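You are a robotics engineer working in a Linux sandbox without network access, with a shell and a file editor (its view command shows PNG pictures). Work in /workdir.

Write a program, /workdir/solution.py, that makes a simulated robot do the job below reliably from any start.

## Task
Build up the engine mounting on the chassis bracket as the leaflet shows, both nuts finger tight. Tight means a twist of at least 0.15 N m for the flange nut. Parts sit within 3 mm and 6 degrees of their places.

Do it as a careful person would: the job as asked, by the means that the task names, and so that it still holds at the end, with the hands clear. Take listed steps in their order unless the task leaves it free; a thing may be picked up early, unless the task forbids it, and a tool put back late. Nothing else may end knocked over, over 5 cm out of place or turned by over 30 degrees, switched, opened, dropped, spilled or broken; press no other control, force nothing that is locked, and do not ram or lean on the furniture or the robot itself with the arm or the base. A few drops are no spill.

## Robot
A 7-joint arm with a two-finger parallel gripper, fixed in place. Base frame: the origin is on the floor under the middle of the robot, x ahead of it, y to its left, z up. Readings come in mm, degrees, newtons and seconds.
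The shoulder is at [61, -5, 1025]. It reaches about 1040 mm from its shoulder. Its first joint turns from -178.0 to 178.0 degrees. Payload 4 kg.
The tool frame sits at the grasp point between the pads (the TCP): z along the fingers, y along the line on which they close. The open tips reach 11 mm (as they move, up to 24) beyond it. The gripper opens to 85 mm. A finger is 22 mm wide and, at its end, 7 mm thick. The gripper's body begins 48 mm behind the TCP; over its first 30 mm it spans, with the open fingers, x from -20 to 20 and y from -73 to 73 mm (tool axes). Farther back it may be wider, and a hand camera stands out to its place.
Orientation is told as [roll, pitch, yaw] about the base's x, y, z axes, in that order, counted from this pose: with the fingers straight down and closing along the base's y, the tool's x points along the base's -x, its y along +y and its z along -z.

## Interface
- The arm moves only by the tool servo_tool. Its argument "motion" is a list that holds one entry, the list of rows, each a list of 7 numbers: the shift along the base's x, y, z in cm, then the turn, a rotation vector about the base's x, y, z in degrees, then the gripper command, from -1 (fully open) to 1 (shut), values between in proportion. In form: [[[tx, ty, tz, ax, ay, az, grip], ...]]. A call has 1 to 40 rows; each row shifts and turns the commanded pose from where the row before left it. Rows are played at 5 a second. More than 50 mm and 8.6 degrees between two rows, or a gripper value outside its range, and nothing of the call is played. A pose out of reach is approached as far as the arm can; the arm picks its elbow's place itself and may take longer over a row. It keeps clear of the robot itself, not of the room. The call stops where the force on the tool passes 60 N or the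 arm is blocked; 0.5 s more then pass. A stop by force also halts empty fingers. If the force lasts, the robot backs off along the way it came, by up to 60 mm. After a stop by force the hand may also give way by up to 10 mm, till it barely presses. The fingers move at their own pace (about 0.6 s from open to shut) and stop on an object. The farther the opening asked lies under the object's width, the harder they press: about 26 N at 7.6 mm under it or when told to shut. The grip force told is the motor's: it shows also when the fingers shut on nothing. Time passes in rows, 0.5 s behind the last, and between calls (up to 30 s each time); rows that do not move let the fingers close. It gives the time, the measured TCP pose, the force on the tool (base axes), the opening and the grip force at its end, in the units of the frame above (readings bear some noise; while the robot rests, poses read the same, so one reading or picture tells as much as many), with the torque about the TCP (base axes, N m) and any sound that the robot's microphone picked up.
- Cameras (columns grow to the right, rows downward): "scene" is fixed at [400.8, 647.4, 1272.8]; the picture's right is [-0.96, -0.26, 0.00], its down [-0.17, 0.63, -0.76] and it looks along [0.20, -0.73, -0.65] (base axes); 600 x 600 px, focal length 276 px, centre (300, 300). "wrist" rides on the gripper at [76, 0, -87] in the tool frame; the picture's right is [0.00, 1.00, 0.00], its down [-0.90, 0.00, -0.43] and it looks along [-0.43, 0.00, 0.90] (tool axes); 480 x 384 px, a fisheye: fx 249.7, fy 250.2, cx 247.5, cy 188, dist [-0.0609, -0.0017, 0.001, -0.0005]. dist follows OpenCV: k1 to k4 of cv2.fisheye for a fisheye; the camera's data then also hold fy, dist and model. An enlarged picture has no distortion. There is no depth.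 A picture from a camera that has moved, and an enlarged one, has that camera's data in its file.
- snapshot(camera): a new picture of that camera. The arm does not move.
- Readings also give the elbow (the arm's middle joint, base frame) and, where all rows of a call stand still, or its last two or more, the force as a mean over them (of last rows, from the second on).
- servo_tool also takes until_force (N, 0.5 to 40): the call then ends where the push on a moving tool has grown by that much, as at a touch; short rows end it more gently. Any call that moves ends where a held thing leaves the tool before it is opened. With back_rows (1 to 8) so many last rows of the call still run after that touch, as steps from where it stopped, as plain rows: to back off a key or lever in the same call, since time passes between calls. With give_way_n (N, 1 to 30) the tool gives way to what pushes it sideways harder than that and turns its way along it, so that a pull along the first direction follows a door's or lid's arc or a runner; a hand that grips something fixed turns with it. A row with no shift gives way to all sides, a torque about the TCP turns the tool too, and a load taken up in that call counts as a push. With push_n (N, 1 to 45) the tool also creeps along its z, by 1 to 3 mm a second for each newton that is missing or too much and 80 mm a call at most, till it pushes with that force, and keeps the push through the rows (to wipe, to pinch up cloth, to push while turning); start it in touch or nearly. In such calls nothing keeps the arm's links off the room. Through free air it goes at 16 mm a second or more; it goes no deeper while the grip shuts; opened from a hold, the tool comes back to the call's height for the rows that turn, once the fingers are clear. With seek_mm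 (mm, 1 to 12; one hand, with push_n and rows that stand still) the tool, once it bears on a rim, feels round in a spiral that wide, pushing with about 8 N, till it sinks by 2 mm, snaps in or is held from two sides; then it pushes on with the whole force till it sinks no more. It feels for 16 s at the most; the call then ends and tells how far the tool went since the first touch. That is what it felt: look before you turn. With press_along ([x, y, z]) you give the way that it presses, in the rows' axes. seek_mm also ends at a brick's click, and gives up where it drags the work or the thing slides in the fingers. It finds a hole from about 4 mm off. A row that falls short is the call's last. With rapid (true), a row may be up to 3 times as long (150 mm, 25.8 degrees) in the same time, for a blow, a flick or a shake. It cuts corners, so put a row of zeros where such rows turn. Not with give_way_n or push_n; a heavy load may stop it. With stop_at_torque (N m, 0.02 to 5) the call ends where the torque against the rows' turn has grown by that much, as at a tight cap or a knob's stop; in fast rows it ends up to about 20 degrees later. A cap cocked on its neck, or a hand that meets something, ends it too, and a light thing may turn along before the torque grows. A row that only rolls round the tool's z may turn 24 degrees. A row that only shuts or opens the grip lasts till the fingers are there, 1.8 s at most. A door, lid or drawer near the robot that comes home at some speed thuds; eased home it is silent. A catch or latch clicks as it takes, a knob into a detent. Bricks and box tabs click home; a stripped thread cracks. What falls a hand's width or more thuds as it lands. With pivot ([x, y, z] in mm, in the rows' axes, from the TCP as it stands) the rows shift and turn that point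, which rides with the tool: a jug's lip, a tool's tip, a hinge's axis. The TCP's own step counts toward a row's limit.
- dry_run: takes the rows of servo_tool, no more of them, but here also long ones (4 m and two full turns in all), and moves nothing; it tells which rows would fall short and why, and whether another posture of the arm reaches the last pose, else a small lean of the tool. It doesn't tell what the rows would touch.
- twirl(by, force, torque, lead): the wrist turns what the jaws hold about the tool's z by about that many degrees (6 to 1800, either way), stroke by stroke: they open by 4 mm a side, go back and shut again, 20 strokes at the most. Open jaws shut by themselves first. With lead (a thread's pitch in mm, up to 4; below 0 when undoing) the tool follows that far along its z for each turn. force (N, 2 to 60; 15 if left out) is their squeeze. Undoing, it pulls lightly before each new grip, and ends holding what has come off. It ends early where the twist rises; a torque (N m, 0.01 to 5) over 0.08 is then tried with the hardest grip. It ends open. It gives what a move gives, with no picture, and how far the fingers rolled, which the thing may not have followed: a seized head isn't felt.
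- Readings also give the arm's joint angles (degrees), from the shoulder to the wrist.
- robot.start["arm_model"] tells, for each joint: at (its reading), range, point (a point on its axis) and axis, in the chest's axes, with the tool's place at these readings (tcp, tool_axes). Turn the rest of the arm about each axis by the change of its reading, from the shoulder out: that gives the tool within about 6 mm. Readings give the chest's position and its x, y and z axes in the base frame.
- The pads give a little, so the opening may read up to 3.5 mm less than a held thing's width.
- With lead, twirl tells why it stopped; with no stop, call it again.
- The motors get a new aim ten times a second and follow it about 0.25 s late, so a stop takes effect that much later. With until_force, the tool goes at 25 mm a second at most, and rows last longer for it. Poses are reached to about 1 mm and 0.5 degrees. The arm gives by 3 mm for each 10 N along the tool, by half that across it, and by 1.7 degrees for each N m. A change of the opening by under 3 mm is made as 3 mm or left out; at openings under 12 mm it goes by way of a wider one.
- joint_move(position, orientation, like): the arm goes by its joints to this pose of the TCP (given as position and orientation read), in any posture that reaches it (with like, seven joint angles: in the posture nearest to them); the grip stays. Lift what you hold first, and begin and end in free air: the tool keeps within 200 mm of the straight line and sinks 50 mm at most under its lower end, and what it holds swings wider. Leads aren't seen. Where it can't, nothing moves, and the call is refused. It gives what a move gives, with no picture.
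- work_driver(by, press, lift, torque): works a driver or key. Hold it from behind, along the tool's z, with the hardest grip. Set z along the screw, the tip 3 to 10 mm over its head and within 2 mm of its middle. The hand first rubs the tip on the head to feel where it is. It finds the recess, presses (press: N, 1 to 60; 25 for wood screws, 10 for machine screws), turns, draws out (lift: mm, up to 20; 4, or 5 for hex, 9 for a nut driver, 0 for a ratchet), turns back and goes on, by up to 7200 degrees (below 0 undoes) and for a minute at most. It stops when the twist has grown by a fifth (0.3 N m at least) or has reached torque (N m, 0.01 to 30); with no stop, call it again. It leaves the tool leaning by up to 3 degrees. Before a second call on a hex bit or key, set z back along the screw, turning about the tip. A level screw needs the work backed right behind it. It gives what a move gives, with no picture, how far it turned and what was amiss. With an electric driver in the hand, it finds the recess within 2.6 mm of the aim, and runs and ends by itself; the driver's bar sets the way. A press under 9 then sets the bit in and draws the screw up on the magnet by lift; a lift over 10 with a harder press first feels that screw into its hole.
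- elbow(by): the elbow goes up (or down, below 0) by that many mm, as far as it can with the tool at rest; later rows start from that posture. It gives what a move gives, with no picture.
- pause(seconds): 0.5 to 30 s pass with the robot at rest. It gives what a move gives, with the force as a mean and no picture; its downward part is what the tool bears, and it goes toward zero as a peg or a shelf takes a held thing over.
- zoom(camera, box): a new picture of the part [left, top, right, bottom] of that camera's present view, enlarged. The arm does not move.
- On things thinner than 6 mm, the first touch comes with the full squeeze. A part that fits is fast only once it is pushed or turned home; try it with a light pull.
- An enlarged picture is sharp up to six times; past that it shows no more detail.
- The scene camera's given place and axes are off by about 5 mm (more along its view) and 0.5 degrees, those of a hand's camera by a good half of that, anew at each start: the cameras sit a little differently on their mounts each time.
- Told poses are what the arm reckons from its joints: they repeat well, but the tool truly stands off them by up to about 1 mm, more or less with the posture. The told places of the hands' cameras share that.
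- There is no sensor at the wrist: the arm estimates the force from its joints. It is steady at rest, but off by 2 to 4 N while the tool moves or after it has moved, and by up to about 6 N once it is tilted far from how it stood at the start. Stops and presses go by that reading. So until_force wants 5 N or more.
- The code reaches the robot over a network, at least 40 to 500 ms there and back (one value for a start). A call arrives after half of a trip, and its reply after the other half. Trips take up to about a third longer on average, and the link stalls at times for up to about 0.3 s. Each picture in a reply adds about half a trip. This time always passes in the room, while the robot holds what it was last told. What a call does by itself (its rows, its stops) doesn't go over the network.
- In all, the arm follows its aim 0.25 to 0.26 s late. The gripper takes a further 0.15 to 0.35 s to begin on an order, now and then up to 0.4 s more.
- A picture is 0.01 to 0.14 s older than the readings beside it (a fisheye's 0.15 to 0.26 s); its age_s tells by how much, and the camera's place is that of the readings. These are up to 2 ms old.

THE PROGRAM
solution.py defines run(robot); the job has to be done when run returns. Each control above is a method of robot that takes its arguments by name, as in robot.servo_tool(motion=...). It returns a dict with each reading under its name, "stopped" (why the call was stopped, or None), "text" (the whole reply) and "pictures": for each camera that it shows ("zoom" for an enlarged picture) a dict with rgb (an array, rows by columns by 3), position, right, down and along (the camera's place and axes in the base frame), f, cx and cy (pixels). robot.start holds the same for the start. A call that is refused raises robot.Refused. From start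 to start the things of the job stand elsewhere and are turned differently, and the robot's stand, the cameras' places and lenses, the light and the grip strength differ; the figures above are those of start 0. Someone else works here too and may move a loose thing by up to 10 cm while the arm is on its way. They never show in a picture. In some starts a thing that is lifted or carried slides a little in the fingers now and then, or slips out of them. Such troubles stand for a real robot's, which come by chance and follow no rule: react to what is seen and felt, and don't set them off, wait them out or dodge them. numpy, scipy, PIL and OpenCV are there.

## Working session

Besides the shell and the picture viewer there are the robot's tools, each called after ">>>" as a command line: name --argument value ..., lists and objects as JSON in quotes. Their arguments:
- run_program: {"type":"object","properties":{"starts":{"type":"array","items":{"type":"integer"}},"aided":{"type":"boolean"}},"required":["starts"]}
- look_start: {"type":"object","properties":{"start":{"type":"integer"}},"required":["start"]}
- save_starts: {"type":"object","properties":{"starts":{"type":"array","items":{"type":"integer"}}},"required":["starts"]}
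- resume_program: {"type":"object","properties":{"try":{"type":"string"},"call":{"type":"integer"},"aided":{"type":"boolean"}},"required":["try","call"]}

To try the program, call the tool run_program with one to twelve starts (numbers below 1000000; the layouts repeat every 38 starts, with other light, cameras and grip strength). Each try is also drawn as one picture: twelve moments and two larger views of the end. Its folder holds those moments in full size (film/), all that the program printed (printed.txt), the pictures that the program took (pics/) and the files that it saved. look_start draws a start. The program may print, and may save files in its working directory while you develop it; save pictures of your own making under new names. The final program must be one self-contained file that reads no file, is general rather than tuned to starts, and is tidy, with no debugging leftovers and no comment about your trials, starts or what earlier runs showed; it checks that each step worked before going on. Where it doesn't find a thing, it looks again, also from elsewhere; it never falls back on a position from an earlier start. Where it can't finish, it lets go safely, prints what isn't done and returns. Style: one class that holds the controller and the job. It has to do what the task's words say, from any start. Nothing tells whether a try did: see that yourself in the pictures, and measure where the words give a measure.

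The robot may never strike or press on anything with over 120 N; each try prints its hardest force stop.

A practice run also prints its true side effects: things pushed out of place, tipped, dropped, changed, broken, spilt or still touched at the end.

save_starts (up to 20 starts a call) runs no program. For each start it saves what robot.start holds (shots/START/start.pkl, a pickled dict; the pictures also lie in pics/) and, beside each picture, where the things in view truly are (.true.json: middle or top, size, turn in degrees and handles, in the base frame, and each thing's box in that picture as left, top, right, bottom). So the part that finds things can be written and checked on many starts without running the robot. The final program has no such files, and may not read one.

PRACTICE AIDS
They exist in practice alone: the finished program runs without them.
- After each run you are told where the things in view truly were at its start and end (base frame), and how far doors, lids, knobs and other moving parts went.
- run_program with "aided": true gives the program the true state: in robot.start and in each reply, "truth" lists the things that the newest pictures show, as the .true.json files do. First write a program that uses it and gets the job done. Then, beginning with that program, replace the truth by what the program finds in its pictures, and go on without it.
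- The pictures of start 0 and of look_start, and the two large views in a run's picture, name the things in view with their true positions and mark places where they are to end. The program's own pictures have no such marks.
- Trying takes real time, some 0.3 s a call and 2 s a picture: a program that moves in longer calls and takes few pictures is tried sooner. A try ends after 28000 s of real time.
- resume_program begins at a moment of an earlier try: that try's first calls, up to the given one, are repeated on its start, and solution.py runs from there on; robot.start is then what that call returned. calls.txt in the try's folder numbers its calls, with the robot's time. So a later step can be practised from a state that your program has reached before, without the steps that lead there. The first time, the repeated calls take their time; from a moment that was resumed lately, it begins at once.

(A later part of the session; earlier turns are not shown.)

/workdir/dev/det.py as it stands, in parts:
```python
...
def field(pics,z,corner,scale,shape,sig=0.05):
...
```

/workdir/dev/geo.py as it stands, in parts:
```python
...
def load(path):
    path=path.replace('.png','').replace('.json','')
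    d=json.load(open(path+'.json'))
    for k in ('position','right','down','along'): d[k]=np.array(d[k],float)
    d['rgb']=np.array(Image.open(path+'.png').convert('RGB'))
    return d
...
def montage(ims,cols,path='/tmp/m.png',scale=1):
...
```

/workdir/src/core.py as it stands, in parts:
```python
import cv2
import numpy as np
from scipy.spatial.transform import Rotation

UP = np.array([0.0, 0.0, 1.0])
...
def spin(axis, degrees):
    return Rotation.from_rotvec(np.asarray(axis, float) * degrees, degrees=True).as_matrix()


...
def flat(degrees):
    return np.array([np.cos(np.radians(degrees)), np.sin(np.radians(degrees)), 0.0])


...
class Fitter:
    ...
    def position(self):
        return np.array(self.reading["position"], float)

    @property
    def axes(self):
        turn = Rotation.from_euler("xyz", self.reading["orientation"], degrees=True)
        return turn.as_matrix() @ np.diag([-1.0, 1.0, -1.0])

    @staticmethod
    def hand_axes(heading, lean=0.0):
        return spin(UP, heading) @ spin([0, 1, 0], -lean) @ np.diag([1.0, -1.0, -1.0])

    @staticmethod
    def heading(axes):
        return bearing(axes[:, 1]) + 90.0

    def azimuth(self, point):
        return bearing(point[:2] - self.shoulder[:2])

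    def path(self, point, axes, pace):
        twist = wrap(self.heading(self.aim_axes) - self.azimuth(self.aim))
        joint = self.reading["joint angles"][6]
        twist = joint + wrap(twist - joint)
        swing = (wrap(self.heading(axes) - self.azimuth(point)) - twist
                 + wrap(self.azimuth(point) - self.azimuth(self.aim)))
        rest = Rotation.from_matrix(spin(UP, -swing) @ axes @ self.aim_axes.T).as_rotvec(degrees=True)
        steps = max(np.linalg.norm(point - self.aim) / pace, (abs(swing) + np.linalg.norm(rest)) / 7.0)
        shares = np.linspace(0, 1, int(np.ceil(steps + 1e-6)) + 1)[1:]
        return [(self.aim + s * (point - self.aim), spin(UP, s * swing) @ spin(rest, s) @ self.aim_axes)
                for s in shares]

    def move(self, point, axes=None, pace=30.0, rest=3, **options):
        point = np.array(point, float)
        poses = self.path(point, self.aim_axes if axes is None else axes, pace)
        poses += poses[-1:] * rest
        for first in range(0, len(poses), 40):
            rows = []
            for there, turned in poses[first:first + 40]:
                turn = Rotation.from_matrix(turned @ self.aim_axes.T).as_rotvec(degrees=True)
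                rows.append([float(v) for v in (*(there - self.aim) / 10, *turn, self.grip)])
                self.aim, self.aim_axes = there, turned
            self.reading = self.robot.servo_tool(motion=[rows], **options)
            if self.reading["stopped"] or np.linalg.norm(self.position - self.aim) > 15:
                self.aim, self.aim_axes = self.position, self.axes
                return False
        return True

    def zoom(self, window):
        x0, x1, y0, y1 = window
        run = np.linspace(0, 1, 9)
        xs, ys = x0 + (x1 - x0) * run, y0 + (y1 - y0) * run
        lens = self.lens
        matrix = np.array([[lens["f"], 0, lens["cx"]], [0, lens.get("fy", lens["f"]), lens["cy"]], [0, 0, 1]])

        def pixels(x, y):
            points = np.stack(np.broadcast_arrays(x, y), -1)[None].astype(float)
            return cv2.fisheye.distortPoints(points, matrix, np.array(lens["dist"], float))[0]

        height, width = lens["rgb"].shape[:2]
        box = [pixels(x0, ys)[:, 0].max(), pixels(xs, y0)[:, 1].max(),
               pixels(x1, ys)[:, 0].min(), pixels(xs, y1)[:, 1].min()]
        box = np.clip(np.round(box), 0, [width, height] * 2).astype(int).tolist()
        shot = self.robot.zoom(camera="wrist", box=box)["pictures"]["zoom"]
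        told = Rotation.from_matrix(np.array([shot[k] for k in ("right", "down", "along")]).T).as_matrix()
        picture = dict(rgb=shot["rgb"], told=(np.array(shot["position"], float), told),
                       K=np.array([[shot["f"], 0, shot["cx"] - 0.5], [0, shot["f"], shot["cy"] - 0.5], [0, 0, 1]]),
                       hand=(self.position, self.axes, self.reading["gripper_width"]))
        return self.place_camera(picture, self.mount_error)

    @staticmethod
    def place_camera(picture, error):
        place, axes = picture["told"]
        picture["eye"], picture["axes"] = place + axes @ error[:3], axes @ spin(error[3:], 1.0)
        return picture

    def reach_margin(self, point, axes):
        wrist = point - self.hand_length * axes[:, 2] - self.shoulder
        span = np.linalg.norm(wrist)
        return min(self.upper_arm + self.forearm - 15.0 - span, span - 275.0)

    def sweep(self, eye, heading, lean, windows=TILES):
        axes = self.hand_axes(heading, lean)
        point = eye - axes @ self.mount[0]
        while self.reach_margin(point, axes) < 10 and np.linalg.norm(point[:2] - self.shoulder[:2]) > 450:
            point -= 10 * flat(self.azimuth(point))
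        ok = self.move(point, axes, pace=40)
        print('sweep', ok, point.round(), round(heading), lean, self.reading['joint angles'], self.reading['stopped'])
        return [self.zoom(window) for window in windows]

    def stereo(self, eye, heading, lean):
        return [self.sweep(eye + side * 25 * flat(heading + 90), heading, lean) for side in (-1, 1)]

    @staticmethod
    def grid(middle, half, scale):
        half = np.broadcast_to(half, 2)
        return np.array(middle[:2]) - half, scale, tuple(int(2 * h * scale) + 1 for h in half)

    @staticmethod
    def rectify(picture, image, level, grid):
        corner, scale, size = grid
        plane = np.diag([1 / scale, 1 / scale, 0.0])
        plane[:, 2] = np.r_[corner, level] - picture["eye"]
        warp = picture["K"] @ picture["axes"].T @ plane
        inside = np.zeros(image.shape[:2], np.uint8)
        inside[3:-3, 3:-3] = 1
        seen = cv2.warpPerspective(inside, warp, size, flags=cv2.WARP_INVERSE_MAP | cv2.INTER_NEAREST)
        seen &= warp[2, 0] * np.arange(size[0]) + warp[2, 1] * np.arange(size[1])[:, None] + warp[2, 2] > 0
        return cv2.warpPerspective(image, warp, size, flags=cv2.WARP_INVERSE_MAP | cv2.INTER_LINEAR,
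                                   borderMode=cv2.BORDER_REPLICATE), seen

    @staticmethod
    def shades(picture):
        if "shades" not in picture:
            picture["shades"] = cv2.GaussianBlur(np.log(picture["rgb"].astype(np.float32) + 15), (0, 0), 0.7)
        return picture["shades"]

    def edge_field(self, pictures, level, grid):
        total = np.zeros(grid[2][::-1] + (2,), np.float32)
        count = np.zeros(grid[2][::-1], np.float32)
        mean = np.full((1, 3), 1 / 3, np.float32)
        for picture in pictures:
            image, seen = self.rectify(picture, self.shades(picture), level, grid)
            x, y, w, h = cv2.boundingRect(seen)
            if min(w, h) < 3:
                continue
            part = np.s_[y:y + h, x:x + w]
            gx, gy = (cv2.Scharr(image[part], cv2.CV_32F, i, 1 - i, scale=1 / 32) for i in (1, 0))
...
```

View /tmp/m.png

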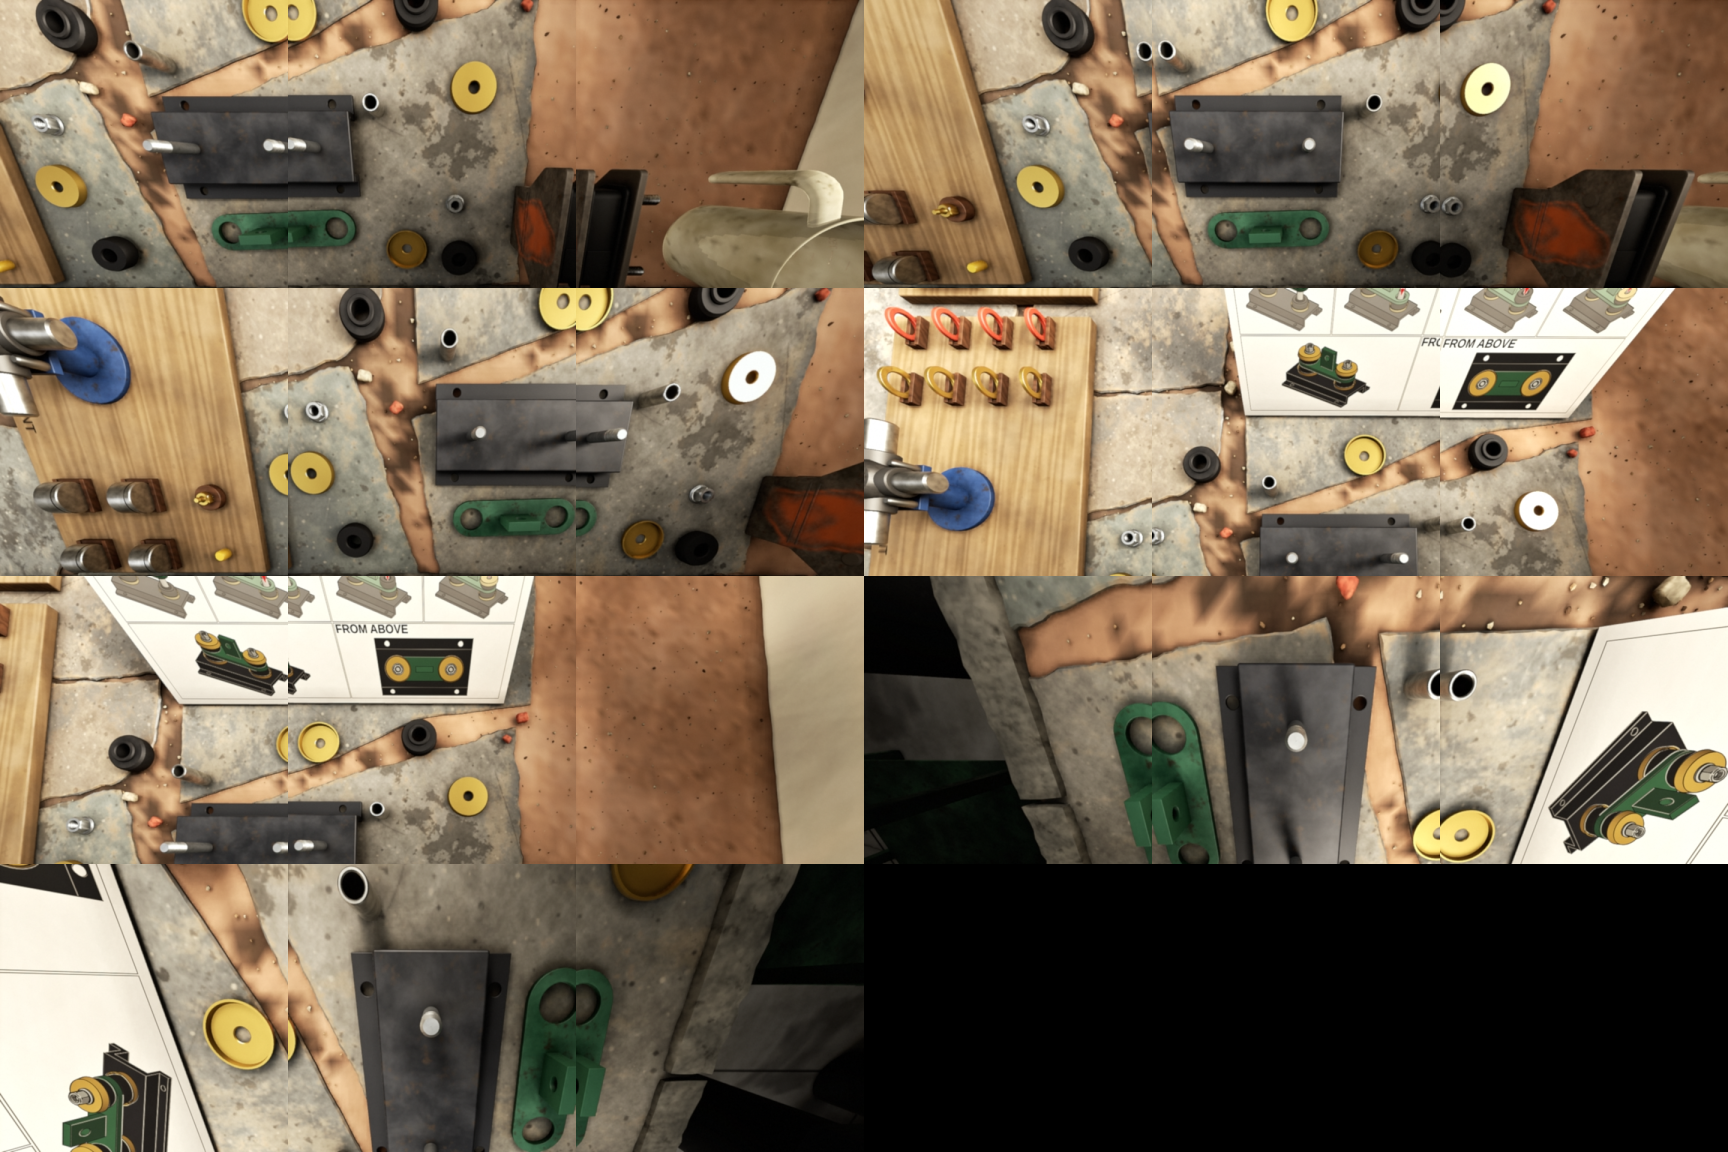

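```bash
cd /workdir && cat dev/ba.py dev/det.py dev/det2.py; cat runs/010_start11/printed.txt | head -40
```

```text
from geo import *
import pickle, sys
from scipy.optimize import least_squares
from scipy.spatial.transform import Rotation as Rot
def corrected(p,x):
    q=dict(p); R=Rm(p); q['position']=p['position']+R@x[:3]; R2=R@Rot.from_rotvec(np.radians(x[3:6])).as_matrix()
    q['right'],q['down'],q['along']=R2.T; return q
def matches(W,z0,tol=12):
    sift=cv2.SIFT_create(1500,contrastThreshold=0.01)
    F=[]
    for p in W:
        g=cv2.cvtColor(p['rgb'],cv2.COLOR_RGB2GRAY)
        k,d=sift.detectAndCompute(g,None); uv=np.array([a.pt for a in k])+0.25
        F.append((uv,d,onz(p,uv,z0)))
    M=[]
    bf=cv2.BFMatcher()
    for i in range(len(W)):
        for j in range(i):
            m=[a for a,b in bf.knnMatch(F[i][1],F[j][1],2) if a.distance<0.7*b.distance]
            if len(m)<10: continue
            a=np.array([x.queryIdx for x in m]); b=np.array([x.trainIdx for x in m])
            ok=np.linalg.norm(F[i][2][a]-F[j][2][b],axis=1)<tol
            if ok.sum()>=10: M.append((i,j,F[i][0][a[ok]],F[j][0][b[ok]]))
    return M
if __name__=='__main__':
    L=pickle.load(open('../runs/007_start0/log.pkl','rb'))
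    W=[p for p in L if p['tag']=='wide']
    M=matches(W,715); print(len(M),sum(len(m[2]) for m in M))
    def res(x,per=False):
        Q=[corrected(p,np.r_[x[:6]]) for p in W]
        if per:
            for k,q in enumerate(Q): q['position']=q['position']+x[7+3*k:10+3*k]
        r=np.concatenate([(onz(Q[i],a,x[6])-onz(Q[j],b,x[6]))[:,:2].ravel() for i,j,a,b in M])
        Rm0=Rm(W[0]); 
        return np.r_[r, 100*(Rm0@x[:3])[2], x[7:]*0.5]
    s=least_squares(res,np.r_[np.zeros(6),715],loss='cauchy',f_scale=0.3)
    print(s.x.round(2),np.median(abs(s.fun)))
    s2=least_squares(res,np.r_[s.x,np.zeros(3*len(W))],args=(True,),loss='cauchy',f_scale=0.3)
    print(s2.x[:7].round(2),np.median(abs(s2.fun)))
    for k,p in enumerate(W): print(p['tcp'],p['ori'],s2.x[7+3*k:10+3*k].round(2))
    np.save('ba0.npy',s2.x)
from geo import *
import pickle, time
def place(p):
    p['C']=np.array(p['position'],float); p['R']=Rm(p)
    p['K']=np.array([[p['f'],0,p['cx']-.5],[0,p['f'],p['cy']-.5],[0,0,1]])
    return p
def rectify(p,img,z,corner,scale,shape):
    # grid: row -> y, col -> x
    A=np.array([[1/scale,0,corner[0]-p['C'][0]],[0,1/scale,corner[1]-p['C'][1]],[0,0,z-p['C'][2]]])
    H=p['K']@p['R'].T@A
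    fl=cv2.WARP_INVERSE_MAP
    out=cv2.warpPerspective(img,H,shape[::-1],flags=fl|cv2.INTER_LINEAR,borderMode=cv2.BORDER_REPLICATE)
    m=np.zeros(img.shape[:2],np.uint8); m[3:-3,3:-3]=1
    ok=cv2.warpPerspective(m,H,shape[::-1],flags=fl|cv2.INTER_NEAREST)
    ok&=(H[2,0]*np.arange(shape[1])[None]+H[2,1]*np.arange(shape[0])[:,None]+H[2,2]>0)
    return out,ok
def field(pics,z,corner,scale,shape,sig=0.05):
    S=np.zeros(shape+(2,),np.float32); N=np.zeros(shape,np.float32)
    for p in pics:
        if 'log' not in p: p['log']=cv2.GaussianBlur(np.log(p['rgb'].astype(np.float32)+15),(0,0),0.7)
        im,ok=rectify(p,p['log'],z,corner,scale,shape)
        x,y,w,h=cv2.boundingRect(ok)
        if w<3 or h<3: continue
        sl=np.s_[y:y+h,x:x+w]; im=im[sl]; ok=ok[sl]
        gx=cv2.Scharr(im,cv2.CV_32F,1,0,scale=1/32); gy=cv2.Scharr(im,cv2.CV_32F,0,1,scale=1/32)
        one=np.ones((1,3),np.float32)/3
        xx,yy,xy=(cv2.transform(a,one) for a in (gx*gx,gy*gy,gx*gy))
        k=ok/(xx+yy+sig**2)
        S[sl][...,0]+=(xx-yy)*k; S[sl][...,1]+=2*xy*k; N[sl]+=ok
    return S/np.maximum(N,2)[...,None],N
def ring(F,r,scale):
    n=int(r*scale+3); y,x=np.mgrid[-n:n+1,-n:n+1]; d=np.hypot(x,y); a=np.arctan2(y,x)
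    w=np.maximum(0,1-abs(d-r*scale)); w/=w.sum()
    return cv2.filter2D(F[...,0],-1,(w*np.cos(2*a)).astype(np.float32))+cv2.filter2D(F[...,1],-1,(w*np.sin(2*a)).astype(np.float32))
def level(A,B):
    sift=cv2.SIFT_create(1200,contrastThreshold=0.015); zs=[]
    for a,b in zip(A,B):
        (ka,da),(kb,db)=(sift.detectAndCompute(cv2.cvtColor(p['rgb'],cv2.COLOR_RGB2GRAY),None) for p in (a,b))
        if len(ka)<2 or len(kb)<2: continue
        m=[x for x,y in cv2.BFMatcher().knnMatch(da,db,2) if x.distance<0.7*y.distance]
        if not m: continue
        ua=np.array([ka[x.queryIdx].pt for x in m]); ub=np.array([kb[x.trainIdx].pt for x in m])
        P=[p['K']@p['R'].T@np.c_[np.eye(3),-p['C']] for p in (a,b)]
        X=cv2.triangulatePoints(*P,ua.T,ub.T); zs+=list(X[2]/X[3])
    zs=np.array(zs); c=np.arange(400,1000); n=(abs(zs[None]-c[:,None])<5).sum(1); z=c[np.argmax(n)]
    return np.median(zs[abs(zs-z)<6]),n.max(),len(zs)
def peaks(S,n,gap):
    S=S.copy(); out=[]
    for _ in range(n):
        _,v,_,l=cv2.minMaxLoc(S); out.append((v,l)); cv2.circle(S,l,int(gap),-1,-1)
    return out
if __name__=='__main__':
    ims=[]
    for s in (0,1,2,3,4,5,6,11,12,14,15,19):
        A,B=pickle.load(open(f'../runs/009_start{s}/log.pkl','rb'))
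        for p in A+B: place(p)
        t=time.time(); z,n,m=level(A,B); t1=time.time()
        sc=0.7; corner=(-100,-800); shape=(int(1600*sc),int(1000*sc))
        F={h:field(A+B,z+h,corner,sc,shape)[0] for h in (5,20)}
        cup=(ring(F[5],7,sc)+np.maximum(ring(F[5],26,sc),ring(F[5],27.5,sc)))/2
        rub=(ring(F[20],9.8,sc)+ring(F[20],23.5,sc))/2
        print(s,round(z,1),n,m,round(t1-t,1),round(time.time()-t1,1),[round(v,2) for v,l in peaks(cup,6,20)],[round(v,2) for v,l in peaks(rub,6,20)])
        im=np.zeros(shape+(3,),np.uint8)
        for p in A[::-1]:
            o,ok=rectify(p,p['rgb'],z+10,corner,sc,shape); im[ok>0]=o[ok>0]
        for S,c,r in ((cup,(255,0,0),24),(rub,(0,0,255),21)):
            for v,l in peaks(S,6,20):
                if v>0.35: cv2.circle(im,l,r,c,2)
        ims.append(np.ascontiguousarray(im.transpose(1,0,2)[::-1,::-1]))
    montage(ims,3,scale=0.55)
from det import *
def rect_pts(hx,hy,ends=True):
    P=[(x,s*hy,90) for x in np.arange(-hx,hx+.1,2) for s in(-1,1)]
    if ends: P+=[(s*hx,y,0) for y in np.arange(-hy,hy+.1,1) for s in(-1,1)]
    return np.array(P)
def outline(F,P,ang,scale):
    a=np.radians(ang); c,s=np.cos(a),np.sin(a)
    xy=P[:,:2]@np.array([[c,s],[-s,c]])*scale; n=int(abs(xy).max())+2
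    i=np.round(xy).astype(int)+n; out=0
    for k,fn in enumerate((np.cos,np.sin)):
        K=np.zeros((2*n+1,2*n+1),np.float32); np.add.at(K,(i[:,1],i[:,0]),fn(2*(np.radians(P[:,2])+a))/len(P))
        out=out+cv2.filter2D(F[...,k],-1,K,borderType=cv2.BORDER_CONSTANT)
    return out
if __name__=='__main__':
    ims=[]
    for s in (0,1,2,3,4,5,6,11,12,14,15,19):
        A,B=pickle.load(open(f'../runs/009_start{s}/log.pkl','rb'))
        for p in A+B: place(p)
        z,n,m=level(A,B); t1=time.time()
        sc=0.5; corner=(-100,-800); shape=(int(1600*sc),int(1000*sc))
        F={h:field(A+B,z+h,corner,sc,shape)[0] for h in (4,28)}
        res=[]
        for ang in np.arange(0,180,2.):
            S=0.7*outline(F[28],rect_pts(99.5,39.5),ang,sc)+0.3*outline(F[4],rect_pts(99.5,60,False),ang,sc)
            _,v,_,l=cv2.minMaxLoc(S); res.append((v,ang,np.array(l)/sc+corner))
        res.sort(key=lambda r:-r[0]); b=res[0]
        sec=[r for r in res if np.linalg.norm(r[2]-b[2])>40][0]
        print(s,round(time.time()-t1,1),np.round(b[0],2),b[1:],np.round(sec[0],2),sec[1:])
sweep True [ 103. -353. 1033.] -78 18.0 [-87.2, -4.4, -1.7, 116.3, -3.3, 50.0, 9.2] None
sweep True [ 152. -343. 1033.] -78 18.0 [-82.6, -4.5, -7.7, 116.3, 0.4, 49.8, -3.4] None
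bracket 0 566 715.767866316894 3 [ 525.31267783 -497.00280417] 0.41810792684555054 90.0 [ 489.31267783 -247.00280417]
sweep True [ 391. -391. 1033.] -46 18.0 [-68.6, 18.4, -24.4, 91.6, 9.4, 53.9, -4.4] None
sweep True [ 427. -357. 1033.] -46 18.0 [-61.6, 18.3, -24.1, 91.6, 11.8, 54.2, -12.3] None
bracket 1 708 718.5732304459332 3 [ 521.71290364 -495.49941043] 0.4267634451389313 90.0 [ 483.71290364 -243.49941043]
sweep True [ 390. -392. 1033.] -47 18.0 [-68.1, 18.3, -23.4, 91.5, 8.9, 53.9, -3.9] None
sweep True [ 426. -358. 1033.] -47 18.0 [-61.1, 18.2, -23.2, 91.7, 11.3, 54.1, -11.8] None
bracket 2 688 718.069485567967 3 [ 522.19878135 -495.43956343] 0.41995108127593994 90.0 [ 484.19878135 -243.43956343]
sweep True [ 390. -392. 1033.] -47 18.0 [-69.2, 18.4, -25.0, 91.5, 9.7, 54.0, -4.5] None
sweep True [ 426. -358. 1033.] -47 18.0 [-62.1, 18.3, -24.8, 91.7, 12.1, 54.2, -12.4] None
bracket 3 658 719.0464428337194 3 [ 521.95850241 -495.21659308] 0.4102064073085785 90.0 [ 483.95850241 -243.21659308]
sweep True [ 390. -392. 1033.] -47 18.0 [-68.5, 18.3, -24.1, 91.6, 9.2, 53.9, -4.1] None
sweep True [ 426. -358. 1033.] -47 18.0 [-61.5, 18.2, -23.9, 91.7, 11.7, 54.1, -12.1] None
bracket 4 678 717.2664615643216 3 [ 521.94571194 -495.22868856] 0.42549294233322144 90.0 [ 483.94571194 -243.22868856]
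sweep True [ 390. -392. 1033.] -47 18.0 [-67.9, 18.2, -23.2, 91.5, 8.8, 53.9, -3.8] None
sweep True [ 426. -358. 1033.] -47 18.0 [-62.4, 18.4, -25.2, 91.6, 12.3, 54.3, -12.6] None
bracket 5 681 718.8793457829415 3 [ 522.41136754 -495.23865042] 0.4140966832637787 90.0 [ 712.41136754 -473.23865042]
sweep True [ 390. -392. 1033.] -47 18.0 [-68.8, 18.4, -24.5, 91.4, 9.4, 54.0, -4.3] None
sweep True [ 426. -357. 1033.] -47 18.0 [-61.8, 18.2, -24.3, 91.7, 11.8, 54.2, -12.2] None
bracket 6 669 718.6585881496835 3 [ 522.60961229 -495.05110181] 0.4107721745967865 90.0 [ 714.60961229 -473.05110181]
sweep True [ 390. -392. 1033.] -47 18.0 [-68.1, 18.3, -23.6, 91.5, 9.0, 53.9, -4.1] None
sweep True [ 427. -357. 1033.] -47 18.0 [-61.2, 18.0, -23.4, 91.8, 11.4, 54.1, -11.9] None
bracket 7 660 722.4441760363443 3 [ 520.8679831  -494.89663339] 0.412309467792511 90.0 [ 710.8679831  -472.89663339]
Traceback (most recent call last):
  File "solution.py", line 269, in run
    f.find_bracket()
    ~~~~~~~~~~~~~~^^
  File "solution.py", line 264, in find_bracket
    raise RuntimeError
RuntimeError
```

```bash
cd /workdir && cat > /tmp/a.py <<'EOF'
import pickle,numpy as np
B={0:(551,206),1:(482,276),2:(585,-194),3:(550,201),4:(243,486),5:(587,240),6:(589,166),11:(484,-243),12:(622,206),14:(479,272),15:(555,273),19:(483,-148)}
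for s in range(20):
    S=pickle.load(open(f'shots/{s}/start.pkl','rb'))
    p=S['pictures']['scene']; c=np.array(p['position']); a=np.array(p['along'])
    print(s,c.round(),(c+a*(720-c[2])/a[2]).round(),B.get(s),np.round(S['position']),S['orientation'],S['joint angles'])
EOF
python /tmp/a.py
cat > /tmp/b.py <<'EOF'
import sys; sys.path.insert(0,'/workdir/dev')
from geo import *
import pickle
L=pickle.load(open('runs/007_start0/log.pkl','rb'))
print([p['tag'] for p in L])
ims=[p['rgb'] for p in L if p['tag']=='foot']
L=pickle.load(open('runs/010_start2/log.pkl','rb'))
ims+=[L['low'][1][2]['rgb'],L['low'][0][1]['rgb']]
montage(ims,3)
EOF
python /tmp/b.py
```

```text
0 [ 401.  647. 1273.] [570.  26. 720.] (551, 206) [ 518. -166. 1031.] [0.0, 0.0, 0.0] [5.4, 28.4, 42.1, 77.9, -18.9, 80.8, -143.7]
1 [-1317.  1095.  1684.] [808. 715. 720.] (482, 276) [216. 406. 998.] [0.1, -0.1, 0.0] [64.3, 19.9, -6.2, 91.5, 2.4, 68.7, 109.0]
2 [  15. 1320. 1365.] [1137. -201.  720.] (585, -194) [ 457.  186. 1018.] [0.0, 0.0, 0.0] [-2.5, 24.3, -40.8, 87.3, 16.2, 74.5, 139.9]
3 [  52. -498. 1435.] [584.  65. 720.] (550, 201) [ 334.  325. 1000.] [0.1, 0.1, 0.0] [45.6, 18.6, -5.5, 92.8, 1.7, 68.7, 128.6]
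4 [-1308.  -105.  2203.] [ 78. 925. 720.] (243, 486) [509. 191. 984.] [0.0, 0.1, -0.1] [-0.6, 32.6, -39.4, 81.5, 20.8, 73.3, 139.6]
5 [-1335.   636.  1333.] [1116.  710.  720.] (587, 240) [514.  68. 982.] [0.0, 0.0, -0.1] [-23.8, 32.9, -52.6, 87.5, 26.9, 73.0, 147.6]
6 [-1158.   638.  1772.] [775. 666. 720.] (589, 166) [ 491. -232. 1036.] [0.0, 0.1, 0.1] [-7.4, 27.3, 34.5, 76.4, -15.3, 80.9, -138.6]
7 [ 401. -498. 1275.] [607.  41. 720.] None [ 544.   -0. 1012.] [0.1, -0.1, 0.0] [-30.2, 34.7, -53.0, 78.7, 27.5, 79.8, 157.5]
8 [ 400.  647. 1275.] [458. -39. 720.] None [ 441. -132. 1067.] [0.0, 0.0, 0.0] [-0.6, 13.1, 24.0, 88.4, -5.4, 79.6, -155.0]
9 [-1283.   932.  1713.] [767. 675. 720.] None [ 340.  361. 1021.] [0.1, -0.1, 0.0] [50.2, 21.6, -2.6, 84.2, 1.0, 74.2, 127.1]
10 [-1259.   646.  1534.] [922. 622. 720.] None [ 452.  302. 1033.] [0.0, 0.0, 0.0] [33.8, 26.5, -6.0, 74.5, 2.7, 79.1, 140.3]
11 [-508. 2036. 1641.] [1140. -271.  720.] (484, -243) [ 146. -436.  988.] [0.0, 0.0, 0.0] [-79.0, 21.4, 0.0, 90.8, 0.0, 67.8, -101.0]
12 [-1023.   716.  2037.] [764. 675. 720.] (622, 206) [ 306.  295. 1014.] [0.0, 0.0, 0.0] [44.9, 12.8, -6.3, 98.3, 1.5, 69.1, 128.5]
13 [-1557.  1009.  2232.] [743. 753. 720.] None [ 343.  266. 1033.] [0.0, 0.0, 0.0] [37.1, 12.4, -7.4, 95.1, 1.6, 72.6, 135.2]
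14 [-942.  983. 1496.] [823. 676. 720.] (479, 272) [240. 450. 997.] [0.1, -0.1, -0.1] [66.7, 26.1, -2.1, 81.8, 1.0, 72.0, 111.0]
15 [-2276.  1311.  1891.] [1029.  716.  720.] (555, 273) [ 448.  104. 1078.] [0.0, 0.0, 0.0] [-31.5, 27.3, -73.0, 84.8, 26.1, 87.0, 139.0]
16 [-1803.  1158.  1375.] [1400.  679.  720.] None [ 256.  383. 1021.] [0.1, 0.0, 0.0] [62.7, 18.0, -0.2, 89.6, 0.1, 72.4, 117.2]
17 [-1561.   678.  2317.] [595. 763. 720.] None [248. 416. 976.] [0.0, 0.0, -0.1] [65.4, 23.5, -0.2, 89.9, 0.0, 66.6, 114.4]
18 [-1250.  1040.  1560.] [945. 701. 720.] None [ 380.  258. 1019.] [0.0, 0.0, 0.0] [27.1, 16.6, -15.4, 92.7, 4.6, 71.4, 136.7]
19 [ 221.  497. 1273.] [ 429. -284.  720.] (483, -148) [ 346. -304. 1025.] [0.0, 0.0, 0.0] [-46.2, 16.1, 1.0, 91.4, -0.3, 72.5, -132.8]
['cupup', 'wide', 'cupup', 'wide', 'cupup', 'wide', 'cupup', 'wide', 'foot', 'wide', 'foot', 'wide', 'foot', 'wide', 'foot', 'wide', 'plain', 'wide', 'plain', 'wide', 'plain', 'wide', 'plain', 'wide', 'collar', 'wide', 'collar', 'wide', 'collar', 'wide', 'collar', 'wide', 'cupdn', 'wide', 'cupdn', 'wide', 'cupdn', 'wide', 'cupdn', 'wide', 'nut', 'slv', 'wide', 'nut', 'slv', 'wide', 'nut', 'slv', 'wide', 'nut', 'slv', 'wide', 'stud', 'wide', 'stud', 'wide', 'stud', 'wide', 'stud', 'wide', 'stud2', 'wide', 'stud2', 'wide', 'stud2', 'wide', 'stud2', 'wide', 'fingers', 'fingers', 'fingers', 'fingers', 'fingers']
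```

View /tmp/m.png

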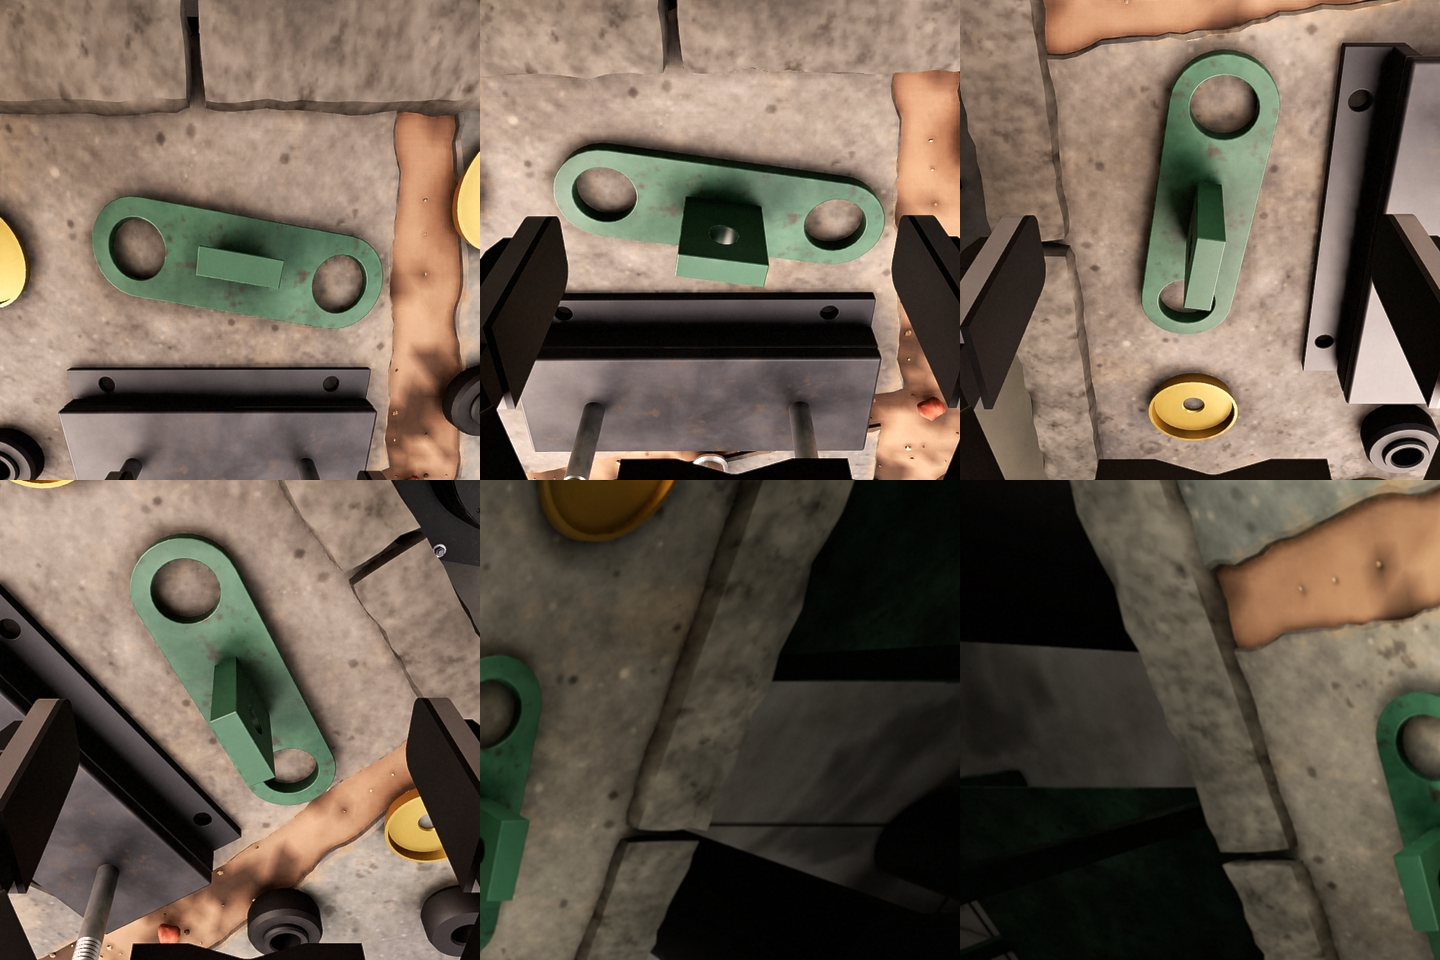

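```bash
cd /workdir && python - <<'EOF'
s=open('src/core.py').read()
i=s.index('    @staticmethod\n    def grid(')
head=s[:i].replace("import numpy as np\n","import numpy as np\nfrom scipy.optimize import least_squares\n")
head=head.replace('''        ok = self.move(point, axes, pace=40)
        print('sweep', ok, point.round(), round(heading), lean, self.reading['joint angles'], self.reading['stopped'])
''','''        self.move(point, axes, pace=40)
''')
vis='''    @staticmethod
    def grid(middle, half, scale, angle=0.0):
        half = np.broadcast_to(half, 2)
        steps = spin(UP, angle)[:2, :2]
        return np.c_[steps / scale, middle[:2] - steps @ half], scale, tuple(int(2 * h * scale) + 1 for h in half)

    @staticmethod
    def rectify(picture, image, level, grid):
        plane = np.r_[grid[0], [[0, 0, level]]]
        plane[:, 2] -= picture["eye"]
        warp, size = picture["K"] @ picture["axes"].T @ plane, grid[2]
        inside = np.zeros(image.shape[:2], np.uint8)
        inside[3:-3, 3:-3] = 1
        seen = cv2.warpPerspective(inside, warp, size, flags=cv2.WARP_INVERSE_MAP | cv2.INTER_NEAREST)
        seen &= warp[2, 0] * np.arange(size[0]) + warp[2, 1] * np.arange(size[1])[:, None] + warp[2, 2] > 0
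        return cv2.warpPerspective(image, warp, size, flags=cv2.WARP_INVERSE_MAP | cv2.INTER_LINEAR,
                                   borderMode=cv2.BORDER_REPLICATE), seen

    @staticmethod
    def shades(picture):
        return cv2.GaussianBlur(np.log(picture["rgb"].astype(np.float32) + 15), (0, 0), 0.7)

    @staticmethod
    def edges(image, floor, power=1.0):
        gx, gy = (cv2.Scharr(image, cv2.CV_32F, i, 1 - i, scale=1 / 32) for i in (1, 0))
        xx, yy, xy = (cv2.transform(product, np.full((1, 3), 1 / 3)) for product in (gx * gx, gy * gy, gx * gy))
        return np.dstack([xx - yy, 2 * xy]) / ((xx + yy + floor ** 2) ** power)[..., None]

    def edge_field(self, pictures, level, grid):
        total = np.zeros(grid[2][::-1] + (2,), np.float32)
        count = np.zeros(grid[2][::-1], np.float32)
        for picture in pictures:
            image, seen = self.rectify(picture, self.shades(picture), level, grid)
            x, y, w, h = cv2.boundingRect(seen)
            if min(w, h) >= 3:
                part = np.s_[y:y + h, x:x + w]
                total[part] += self.edges(image[part], 0.04) * seen[part][..., None]
                count[part] += seen[part]
        return total / np.maximum(count, min(2, len(pictures)))[..., None]

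    @staticmethod
    def correlate(field, weights, normals):
        weights = weights / weights.sum()
        return sum(cv2.filter2D(field[..., i], -1, (weights * part(2 * normals)).astype(np.float32),
                                borderType=cv2.BORDER_CONSTANT) for i, part in enumerate((np.cos, np.sin)))

    def ring_score(self, field, radius, scale):
        n = int(radius * scale) + 2
        y, x = np.mgrid[-n:n + 1, -n:n + 1]
        return self.correlate(field, np.maximum(0, 1 - abs(np.hypot(x, y) - radius * scale)), np.arctan2(y, x))

    def box_score(self, field, half, angle, scale, end_weight):
        n = int(np.hypot(*half) * scale) + 2
        y, x = np.mgrid[-n:n + 1, -n:n + 1]
        c, s, _ = flat(angle)
        along, across = abs(c * x + s * y) - half[0] * scale, abs(c * y - s * x) - half[1] * scale
        ends = along > across
        weights = np.maximum(0, 1 - abs(np.maximum(along, across))) * np.where(ends, end_weight, 1)
        return self.correlate(field, weights, np.radians(angle + np.where(ends, 0, 90)))

    @staticmethod
    def peaks(score, grid, least, apart, most=30):
        score, found = score.copy(), []
        while len(found) < most:
            _, best, _, cell = cv2.minMaxLoc(score)
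            if best < least:
                break
            found.append((best, grid[0] @ np.r_[cell, 1]))
            cv2.circle(score, cell, int(apart * grid[1]), -1.0, -1)
        return found

    @staticmethod
    def matched_rays(pictures):
        owners, rays, looks = [], [], []
        for number, picture in enumerate(pictures):
            grey = cv2.cvtColor(picture["rgb"], cv2.COLOR_RGB2GRAY)
            keys, found = cv2.SIFT_create(900, contrastThreshold=0.01).detectAndCompute(grey, None)
            if keys:
                pixels = np.array([(key.pt[0] - 0.25, key.pt[1] - 0.25, 1.0) for key in keys])
                owners += [number] * len(keys)
                rays.append(pixels @ np.linalg.inv(picture["K"]).T)
                looks.append(found)
        owners, rays, looks = np.array(owners), np.concatenate(rays), np.concatenate(looks)
        groups = cv2.FlannBasedMatcher().knnMatch(looks, looks, 6)
        pairs = np.array([(m.queryIdx, m.trainIdx) for group in groups for m in group[:-1]
                          if m.distance < 0.85 * group[-1].distance]).T
        eyes, axes = (np.array([p["told"][i] for p in pictures])[owners[pairs]] for i in (0, 1))
        apart = np.linalg.norm(eyes[0] - eyes[1], axis=1) > 20
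        return eyes[:, apart], axes[:, apart], rays[pairs][:, apart]

    @staticmethod
    def parallax(matches, error, level):
        eyes, axes, rays = matches
        eyes = eyes + axes @ error[:3]
        rays = np.einsum("...ij,...j->...i", axes, rays @ spin(error[3:], 1.0).T)
        spots = eyes[..., :2] + rays[..., :2] * (level - eyes[..., 2:]) / rays[..., 2:]
        return spots[0] - spots[1]

    def calibrate(self, pictures):
        matches, guess = self.matched_rays(pictures), np.r_[self.mount_error, self.level]
        for limit, scale in ((15.0, 2.0), (4.0, 0.5), (1.5, 0.4)):
            close = np.linalg.norm(self.parallax(matches, guess[:6], guess[6]), axis=1) < limit
            chosen = [entry[:, close] for entry in matches]
            s = least_squares(lambda x: self.parallax(chosen, x[:6], x[6]).ravel(), guess,
                                  loss="cauchy", f_scale=scale)
            guess = s.x
        print(close.sum(), np.median(abs(s.fun)).round(2), guess.round(2))
        self.mount_error, self.level = guess[:6], guess[6]
        for picture in pictures:
            self.place_camera(picture, self.mount_error)
'''
open('src/core.py','w').write(head+vis)
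EOF
cat > dev/h.py <<'EOF'
import sys,pickle,time,numpy as np,cv2
sys.path.insert(0,'/workdir/dev'); sys.path.insert(0,'/workdir/src')
from geo import montage
import core
from core import *
np.set_printoptions(suppress=True,linewidth=200,precision=2)
STARTS=(0,1,2,3,4,5,6,12,14,15,19)
class R: pass
def fitter(s):
    r=R(); r.start=pickle.load(open(f'/workdir/shots/{s}/start.pkl','rb')); return Fitter(r)
def survey(s,cal=True):
    f=fitter(s); L=pickle.load(open(f'/workdir/runs/010_start{s}/log.pkl','rb'))
    f.middle,f.inward=L['middle'],L['inward']; f.level=f.middle[2]
    P=[p for pair in L['pairs'] for side in pair for p in side]; low=[p for side in L['low'] for p in side]
    if cal:
        x=pickle.load(open('/workdir/dev/cal.pkl','rb'))[s]; f.mount_error,f.level=x[:6],x[6]; f.middle[2]=f.level
        for p in P+low: f.place_camera(p,f.mount_error)
    return f,L,P,low
EOF
cat > dev/cal.py <<'EOF'
from h import *
out={}
for s in STARTS:
    f,L,P,low=survey(s,False); t=time.time(); print(s,round(f.level,1),end=' ')
    f.calibrate(P+low); out[s]=np.r_[f.mount_error,f.level]; print('    ',round(time.time()-t,1))
pickle.dump(out,open('cal.pkl','wb'))
EOF
cd dev && python cal.py
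```

```text
0 716.9 26531 0.22 [ -1.35  -0.72  -2.51  -0.02  -0.08   0.2  719.71]
     4.9
1 714.1 29594 0.24 [  1.42  -1.33  -4.27  -0.39  -0.17   0.05 719.42]
     4.3
2 714.4 25923 0.21 [ -1.02  -1.38  -4.09  -0.29   0.19  -0.08 720.03]
     4.1
3 722.4 29865 0.17 [  0.45  -0.32   3.22   0.28  -0.1   -0.24 719.39]
     4.4
4 719.3 28266 0.26 [ -0.    -0.01  -1.51  -0.09   0.35   0.12 719.86]
     4.6
5 720.9 22366 0.21 [ -0.88   0.46   0.45   0.12   0.34   0.   718.81]
     4.0
6 726.6 16397 0.29 [  1.14   2.43   4.49   0.08  -0.11  -0.09 719.99]
     4.2
12 719.6 26066 0.22 [  1.16   2.37   3.52   0.28   0.12  -0.2  719.72]
     4.9
14 719.0 21776 0.22 [  2.62  -1.73  -5.23   0.06  -0.44  -0.16 719.93]
     4.4
15 723.7 19434 0.25 [ -0.1    0.96  -1.28  -0.26  -0.05  -0.02 719.67]
     3.7
19 718.0 20830 0.23 [ -3.37  -0.69  -2.76  -0.25   0.05  -0.08 719.38]
     3.9
```

```bash
cd /workdir && cat > dev/det3.py <<'EOF'
from h import *
RINGS={"cup up":((27,8),(7,3)),"cup down":((26,8),(7,8)),"rubber up":((14,21),(10,21)),"rubber down":((23,21),(10,21)),
 "sleeve":((9,44),(6.5,44)),"nut":((6,14),(9.3,14)),"hole":((15.6,8),)}
ims=[]
for s in STARTS:
    f,L,P,low=survey(s); t=time.time()
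    g=f.grid(f.middle,(480,260),1.0,f.inward+90)
    F={h:f.edge_field(P,f.level+h,g) for h in (3,8,14,21,44)}
    S={k:np.mean([f.ring_score(F[h],r,1.0) for r,h in v],0) for k,v in RINGS.items()}
    print(s,round(time.time()-t,1))
    for k in S: print('   ',k,[round(v,2) for v,l in f.peaks(S[k],g,0,20,6)])
    im=np.zeros(g[2][::-1]+(3,),np.float32); n=np.zeros(g[2][::-1],np.float32)
    for p in P:
        o,ok=f.rectify(p,p['rgb'],f.level+8,g); im+=o*ok[...,None]; n+=ok
    im=(im/np.maximum(n,1)[...,None]).astype(np.uint8)
    inv=np.linalg.inv(np.r_[g[0],[[0,0,1]]])
    for j,k in enumerate(S):
        for v,l in f.peaks(S[k],g,0,20,2):
            c=(inv@np.r_[l,1])[:2].astype(int); cv2.putText(im,k,(c[0]-30,c[1]-25+8*j),0,0.55,(255,0,0) if j%2 else (0,0,255),2)
    ims.append(im)
montage(ims,3,scale=0.65)
EOF
cd dev && python det3.py
```

```text
0 2.4
    cup up [0.82, 0.81, 0.7, 0.62, 0.49, 0.46]
    cup down [0.95, 0.89, 0.65, 0.59, 0.47, 0.45]
    rubber up [0.81, 0.8, 0.51, 0.47, 0.41, 0.39]
    rubber down [0.86, 0.84, 0.84, 0.81, 0.31, 0.31]
    sleeve [0.82, 0.78, 0.54, 0.5, 0.46, 0.45]
    nut [0.88, 0.85, 0.47, 0.45, 0.43, 0.43]
    hole [0.86, 0.84, 0.61, 0.58, 0.38, 0.38]
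1 2.3
    cup up [0.91, 0.91, 0.81, 0.69, 0.49, 0.45]
    cup down [0.97, 0.92, 0.74, 0.71, 0.48, 0.43]
    rubber up [0.79, 0.79, 0.48, 0.41, 0.4, 0.39]
    rubber down [0.84, 0.82, 0.76, 0.72, 0.35, 0.33]
    sleeve [0.83, 0.52, 0.48, 0.48, 0.45, 0.36]
    nut [0.91, 0.69, 0.48, 0.46, 0.42, 0.38]
    hole [0.83, 0.82, 0.63, 0.6, 0.42, 0.41]
2 2.0
    cup up [0.85, 0.78, 0.75, 0.69, 0.43, 0.43]
    cup down [0.97, 0.89, 0.73, 0.65, 0.44, 0.42]
    rubber up [0.76, 0.74, 0.5, 0.43, 0.43, 0.4]
    rubber down [0.87, 0.78, 0.78, 0.76, 0.36, 0.35]
    sleeve [0.88, 0.77, 0.57, 0.55, 0.44, 0.37]
    nut [0.64, 0.6, 0.56, 0.54, 0.47, 0.47]
    hole [0.86, 0.8, 0.59, 0.53, 0.48, 0.4]
3 1.8
    cup up [0.94, 0.93, 0.77, 0.71, 0.52, 0.45]
    cup down [0.96, 0.9, 0.8, 0.75, 0.54, 0.48]
    rubber up [0.82, 0.82, 0.53, 0.48, 0.46, 0.44]
    rubber down [0.91, 0.91, 0.86, 0.85, 0.39, 0.36]
    sleeve [0.94, 0.92, 0.59, 0.54, 0.48, 0.44]
    nut [0.93, 0.79, 0.48, 0.46, 0.45, 0.44]
    hole [0.87, 0.85, 0.66, 0.61, 0.57, 0.42]
4 1.9
    cup up [0.91, 0.85, 0.76, 0.67, 0.55, 0.49]
    cup down [0.94, 0.9, 0.73, 0.64, 0.53, 0.51]
    rubber up [0.86, 0.83, 0.5, 0.48, 0.41, 0.4]
    rubber down [0.9, 0.88, 0.85, 0.83, 0.35, 0.31]
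    sleeve [0.82, 0.76, 0.47, 0.43, 0.39, 0.37]
    nut [0.9, 0.63, 0.48, 0.41, 0.41, 0.41]
    hole [0.84, 0.83, 0.66, 0.66, 0.43, 0.42]
5 2.0
    cup up [0.93, 0.91, 0.8, 0.65, 0.51, 0.48]
    cup down [0.96, 0.93, 0.76, 0.75, 0.49, 0.44]
    rubber up [0.81, 0.8, 0.51, 0.48, 0.44, 0.43]
    rubber down [0.9, 0.83, 0.8, 0.73, 0.35, 0.34]
    sleeve [0.88, 0.85, 0.57, 0.54, 0.47, 0.45]
    nut [0.94, 0.7, 0.47, 0.46, 0.43, 0.42]
    hole [0.85, 0.82, 0.62, 0.52, 0.52, 0.43]
6 1.9
    cup up [0.89, 0.87, 0.72, 0.61, 0.53, 0.52]
    cup down [0.94, 0.84, 0.71, 0.69, 0.54, 0.47]
    rubber up [0.8, 0.8, 0.49, 0.48, 0.41, 0.37]
    rubber down [0.83, 0.81, 0.8, 0.78, 0.33, 0.31]
    sleeve [0.85, 0.72, 0.54, 0.48, 0.48, 0.36]
    nut [0.87, 0.53, 0.48, 0.46, 0.42, 0.41]
    hole [0.88, 0.87, 0.59, 0.51, 0.39, 0.38]
12 1.9
    cup up [0.94, 0.85, 0.79, 0.72, 0.49, 0.35]
    cup down [0.95, 0.89, 0.8, 0.69, 0.57, 0.42]
    rubber up [0.86, 0.79, 0.5, 0.5, 0.38, 0.36]
    rubber down [0.83, 0.81, 0.73, 0.71, 0.35, 0.35]
    sleeve [0.82, 0.81, 0.58, 0.54, 0.52, 0.35]
    nut [0.97, 0.61, 0.53, 0.47, 0.47, 0.45]
    hole [0.92, 0.83, 0.65, 0.54, 0.41, 0.41]
14 1.9
    cup up [0.84, 0.79, 0.79, 0.73, 0.56, 0.46]
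    cup down [0.96, 0.91, 0.65, 0.65, 0.45, 0.44]
    rubber up [0.78, 0.74, 0.51, 0.44, 0.42, 0.4]
    rubber down [0.85, 0.83, 0.81, 0.75, 0.34, 0.32]
    sleeve [0.88, 0.88, 0.58, 0.54, 0.49, 0.44]
    nut [0.94, 0.78, 0.47, 0.45, 0.44, 0.39]
    hole [0.91, 0.89, 0.63, 0.58, 0.48, 0.46]
15 1.8
    cup up [0.91, 0.79, 0.78, 0.67, 0.52, 0.43]
    cup down [0.98, 0.86, 0.73, 0.66, 0.54, 0.45]
    rubber up [0.83, 0.75, 0.49, 0.48, 0.39, 0.36]
    rubber down [0.84, 0.81, 0.8, 0.77, 0.34, 0.3]
    sleeve [0.82, 0.71, 0.57, 0.55, 0.47, 0.42]
    nut [0.92, 0.61, 0.51, 0.44, 0.44, 0.42]
    hole [0.84, 0.83, 0.62, 0.51, 0.41, 0.41]
19 1.8
    cup up [0.89, 0.87, 0.73, 0.67, 0.46, 0.43]
    cup down [0.92, 0.88, 0.78, 0.7, 0.47, 0.45]
    rubber up [0.78, 0.77, 0.49, 0.46, 0.45, 0.43]
    rubber down [0.85, 0.83, 0.82, 0.79, 0.35, 0.32]
    sleeve [0.72, 0.72, 0.56, 0.54, 0.45, 0.37]
    nut [0.95, 0.89, 0.49, 0.45, 0.44, 0.42]
    hole [0.87, 0.84, 0.62, 0.57, 0.52, 0.48]
```

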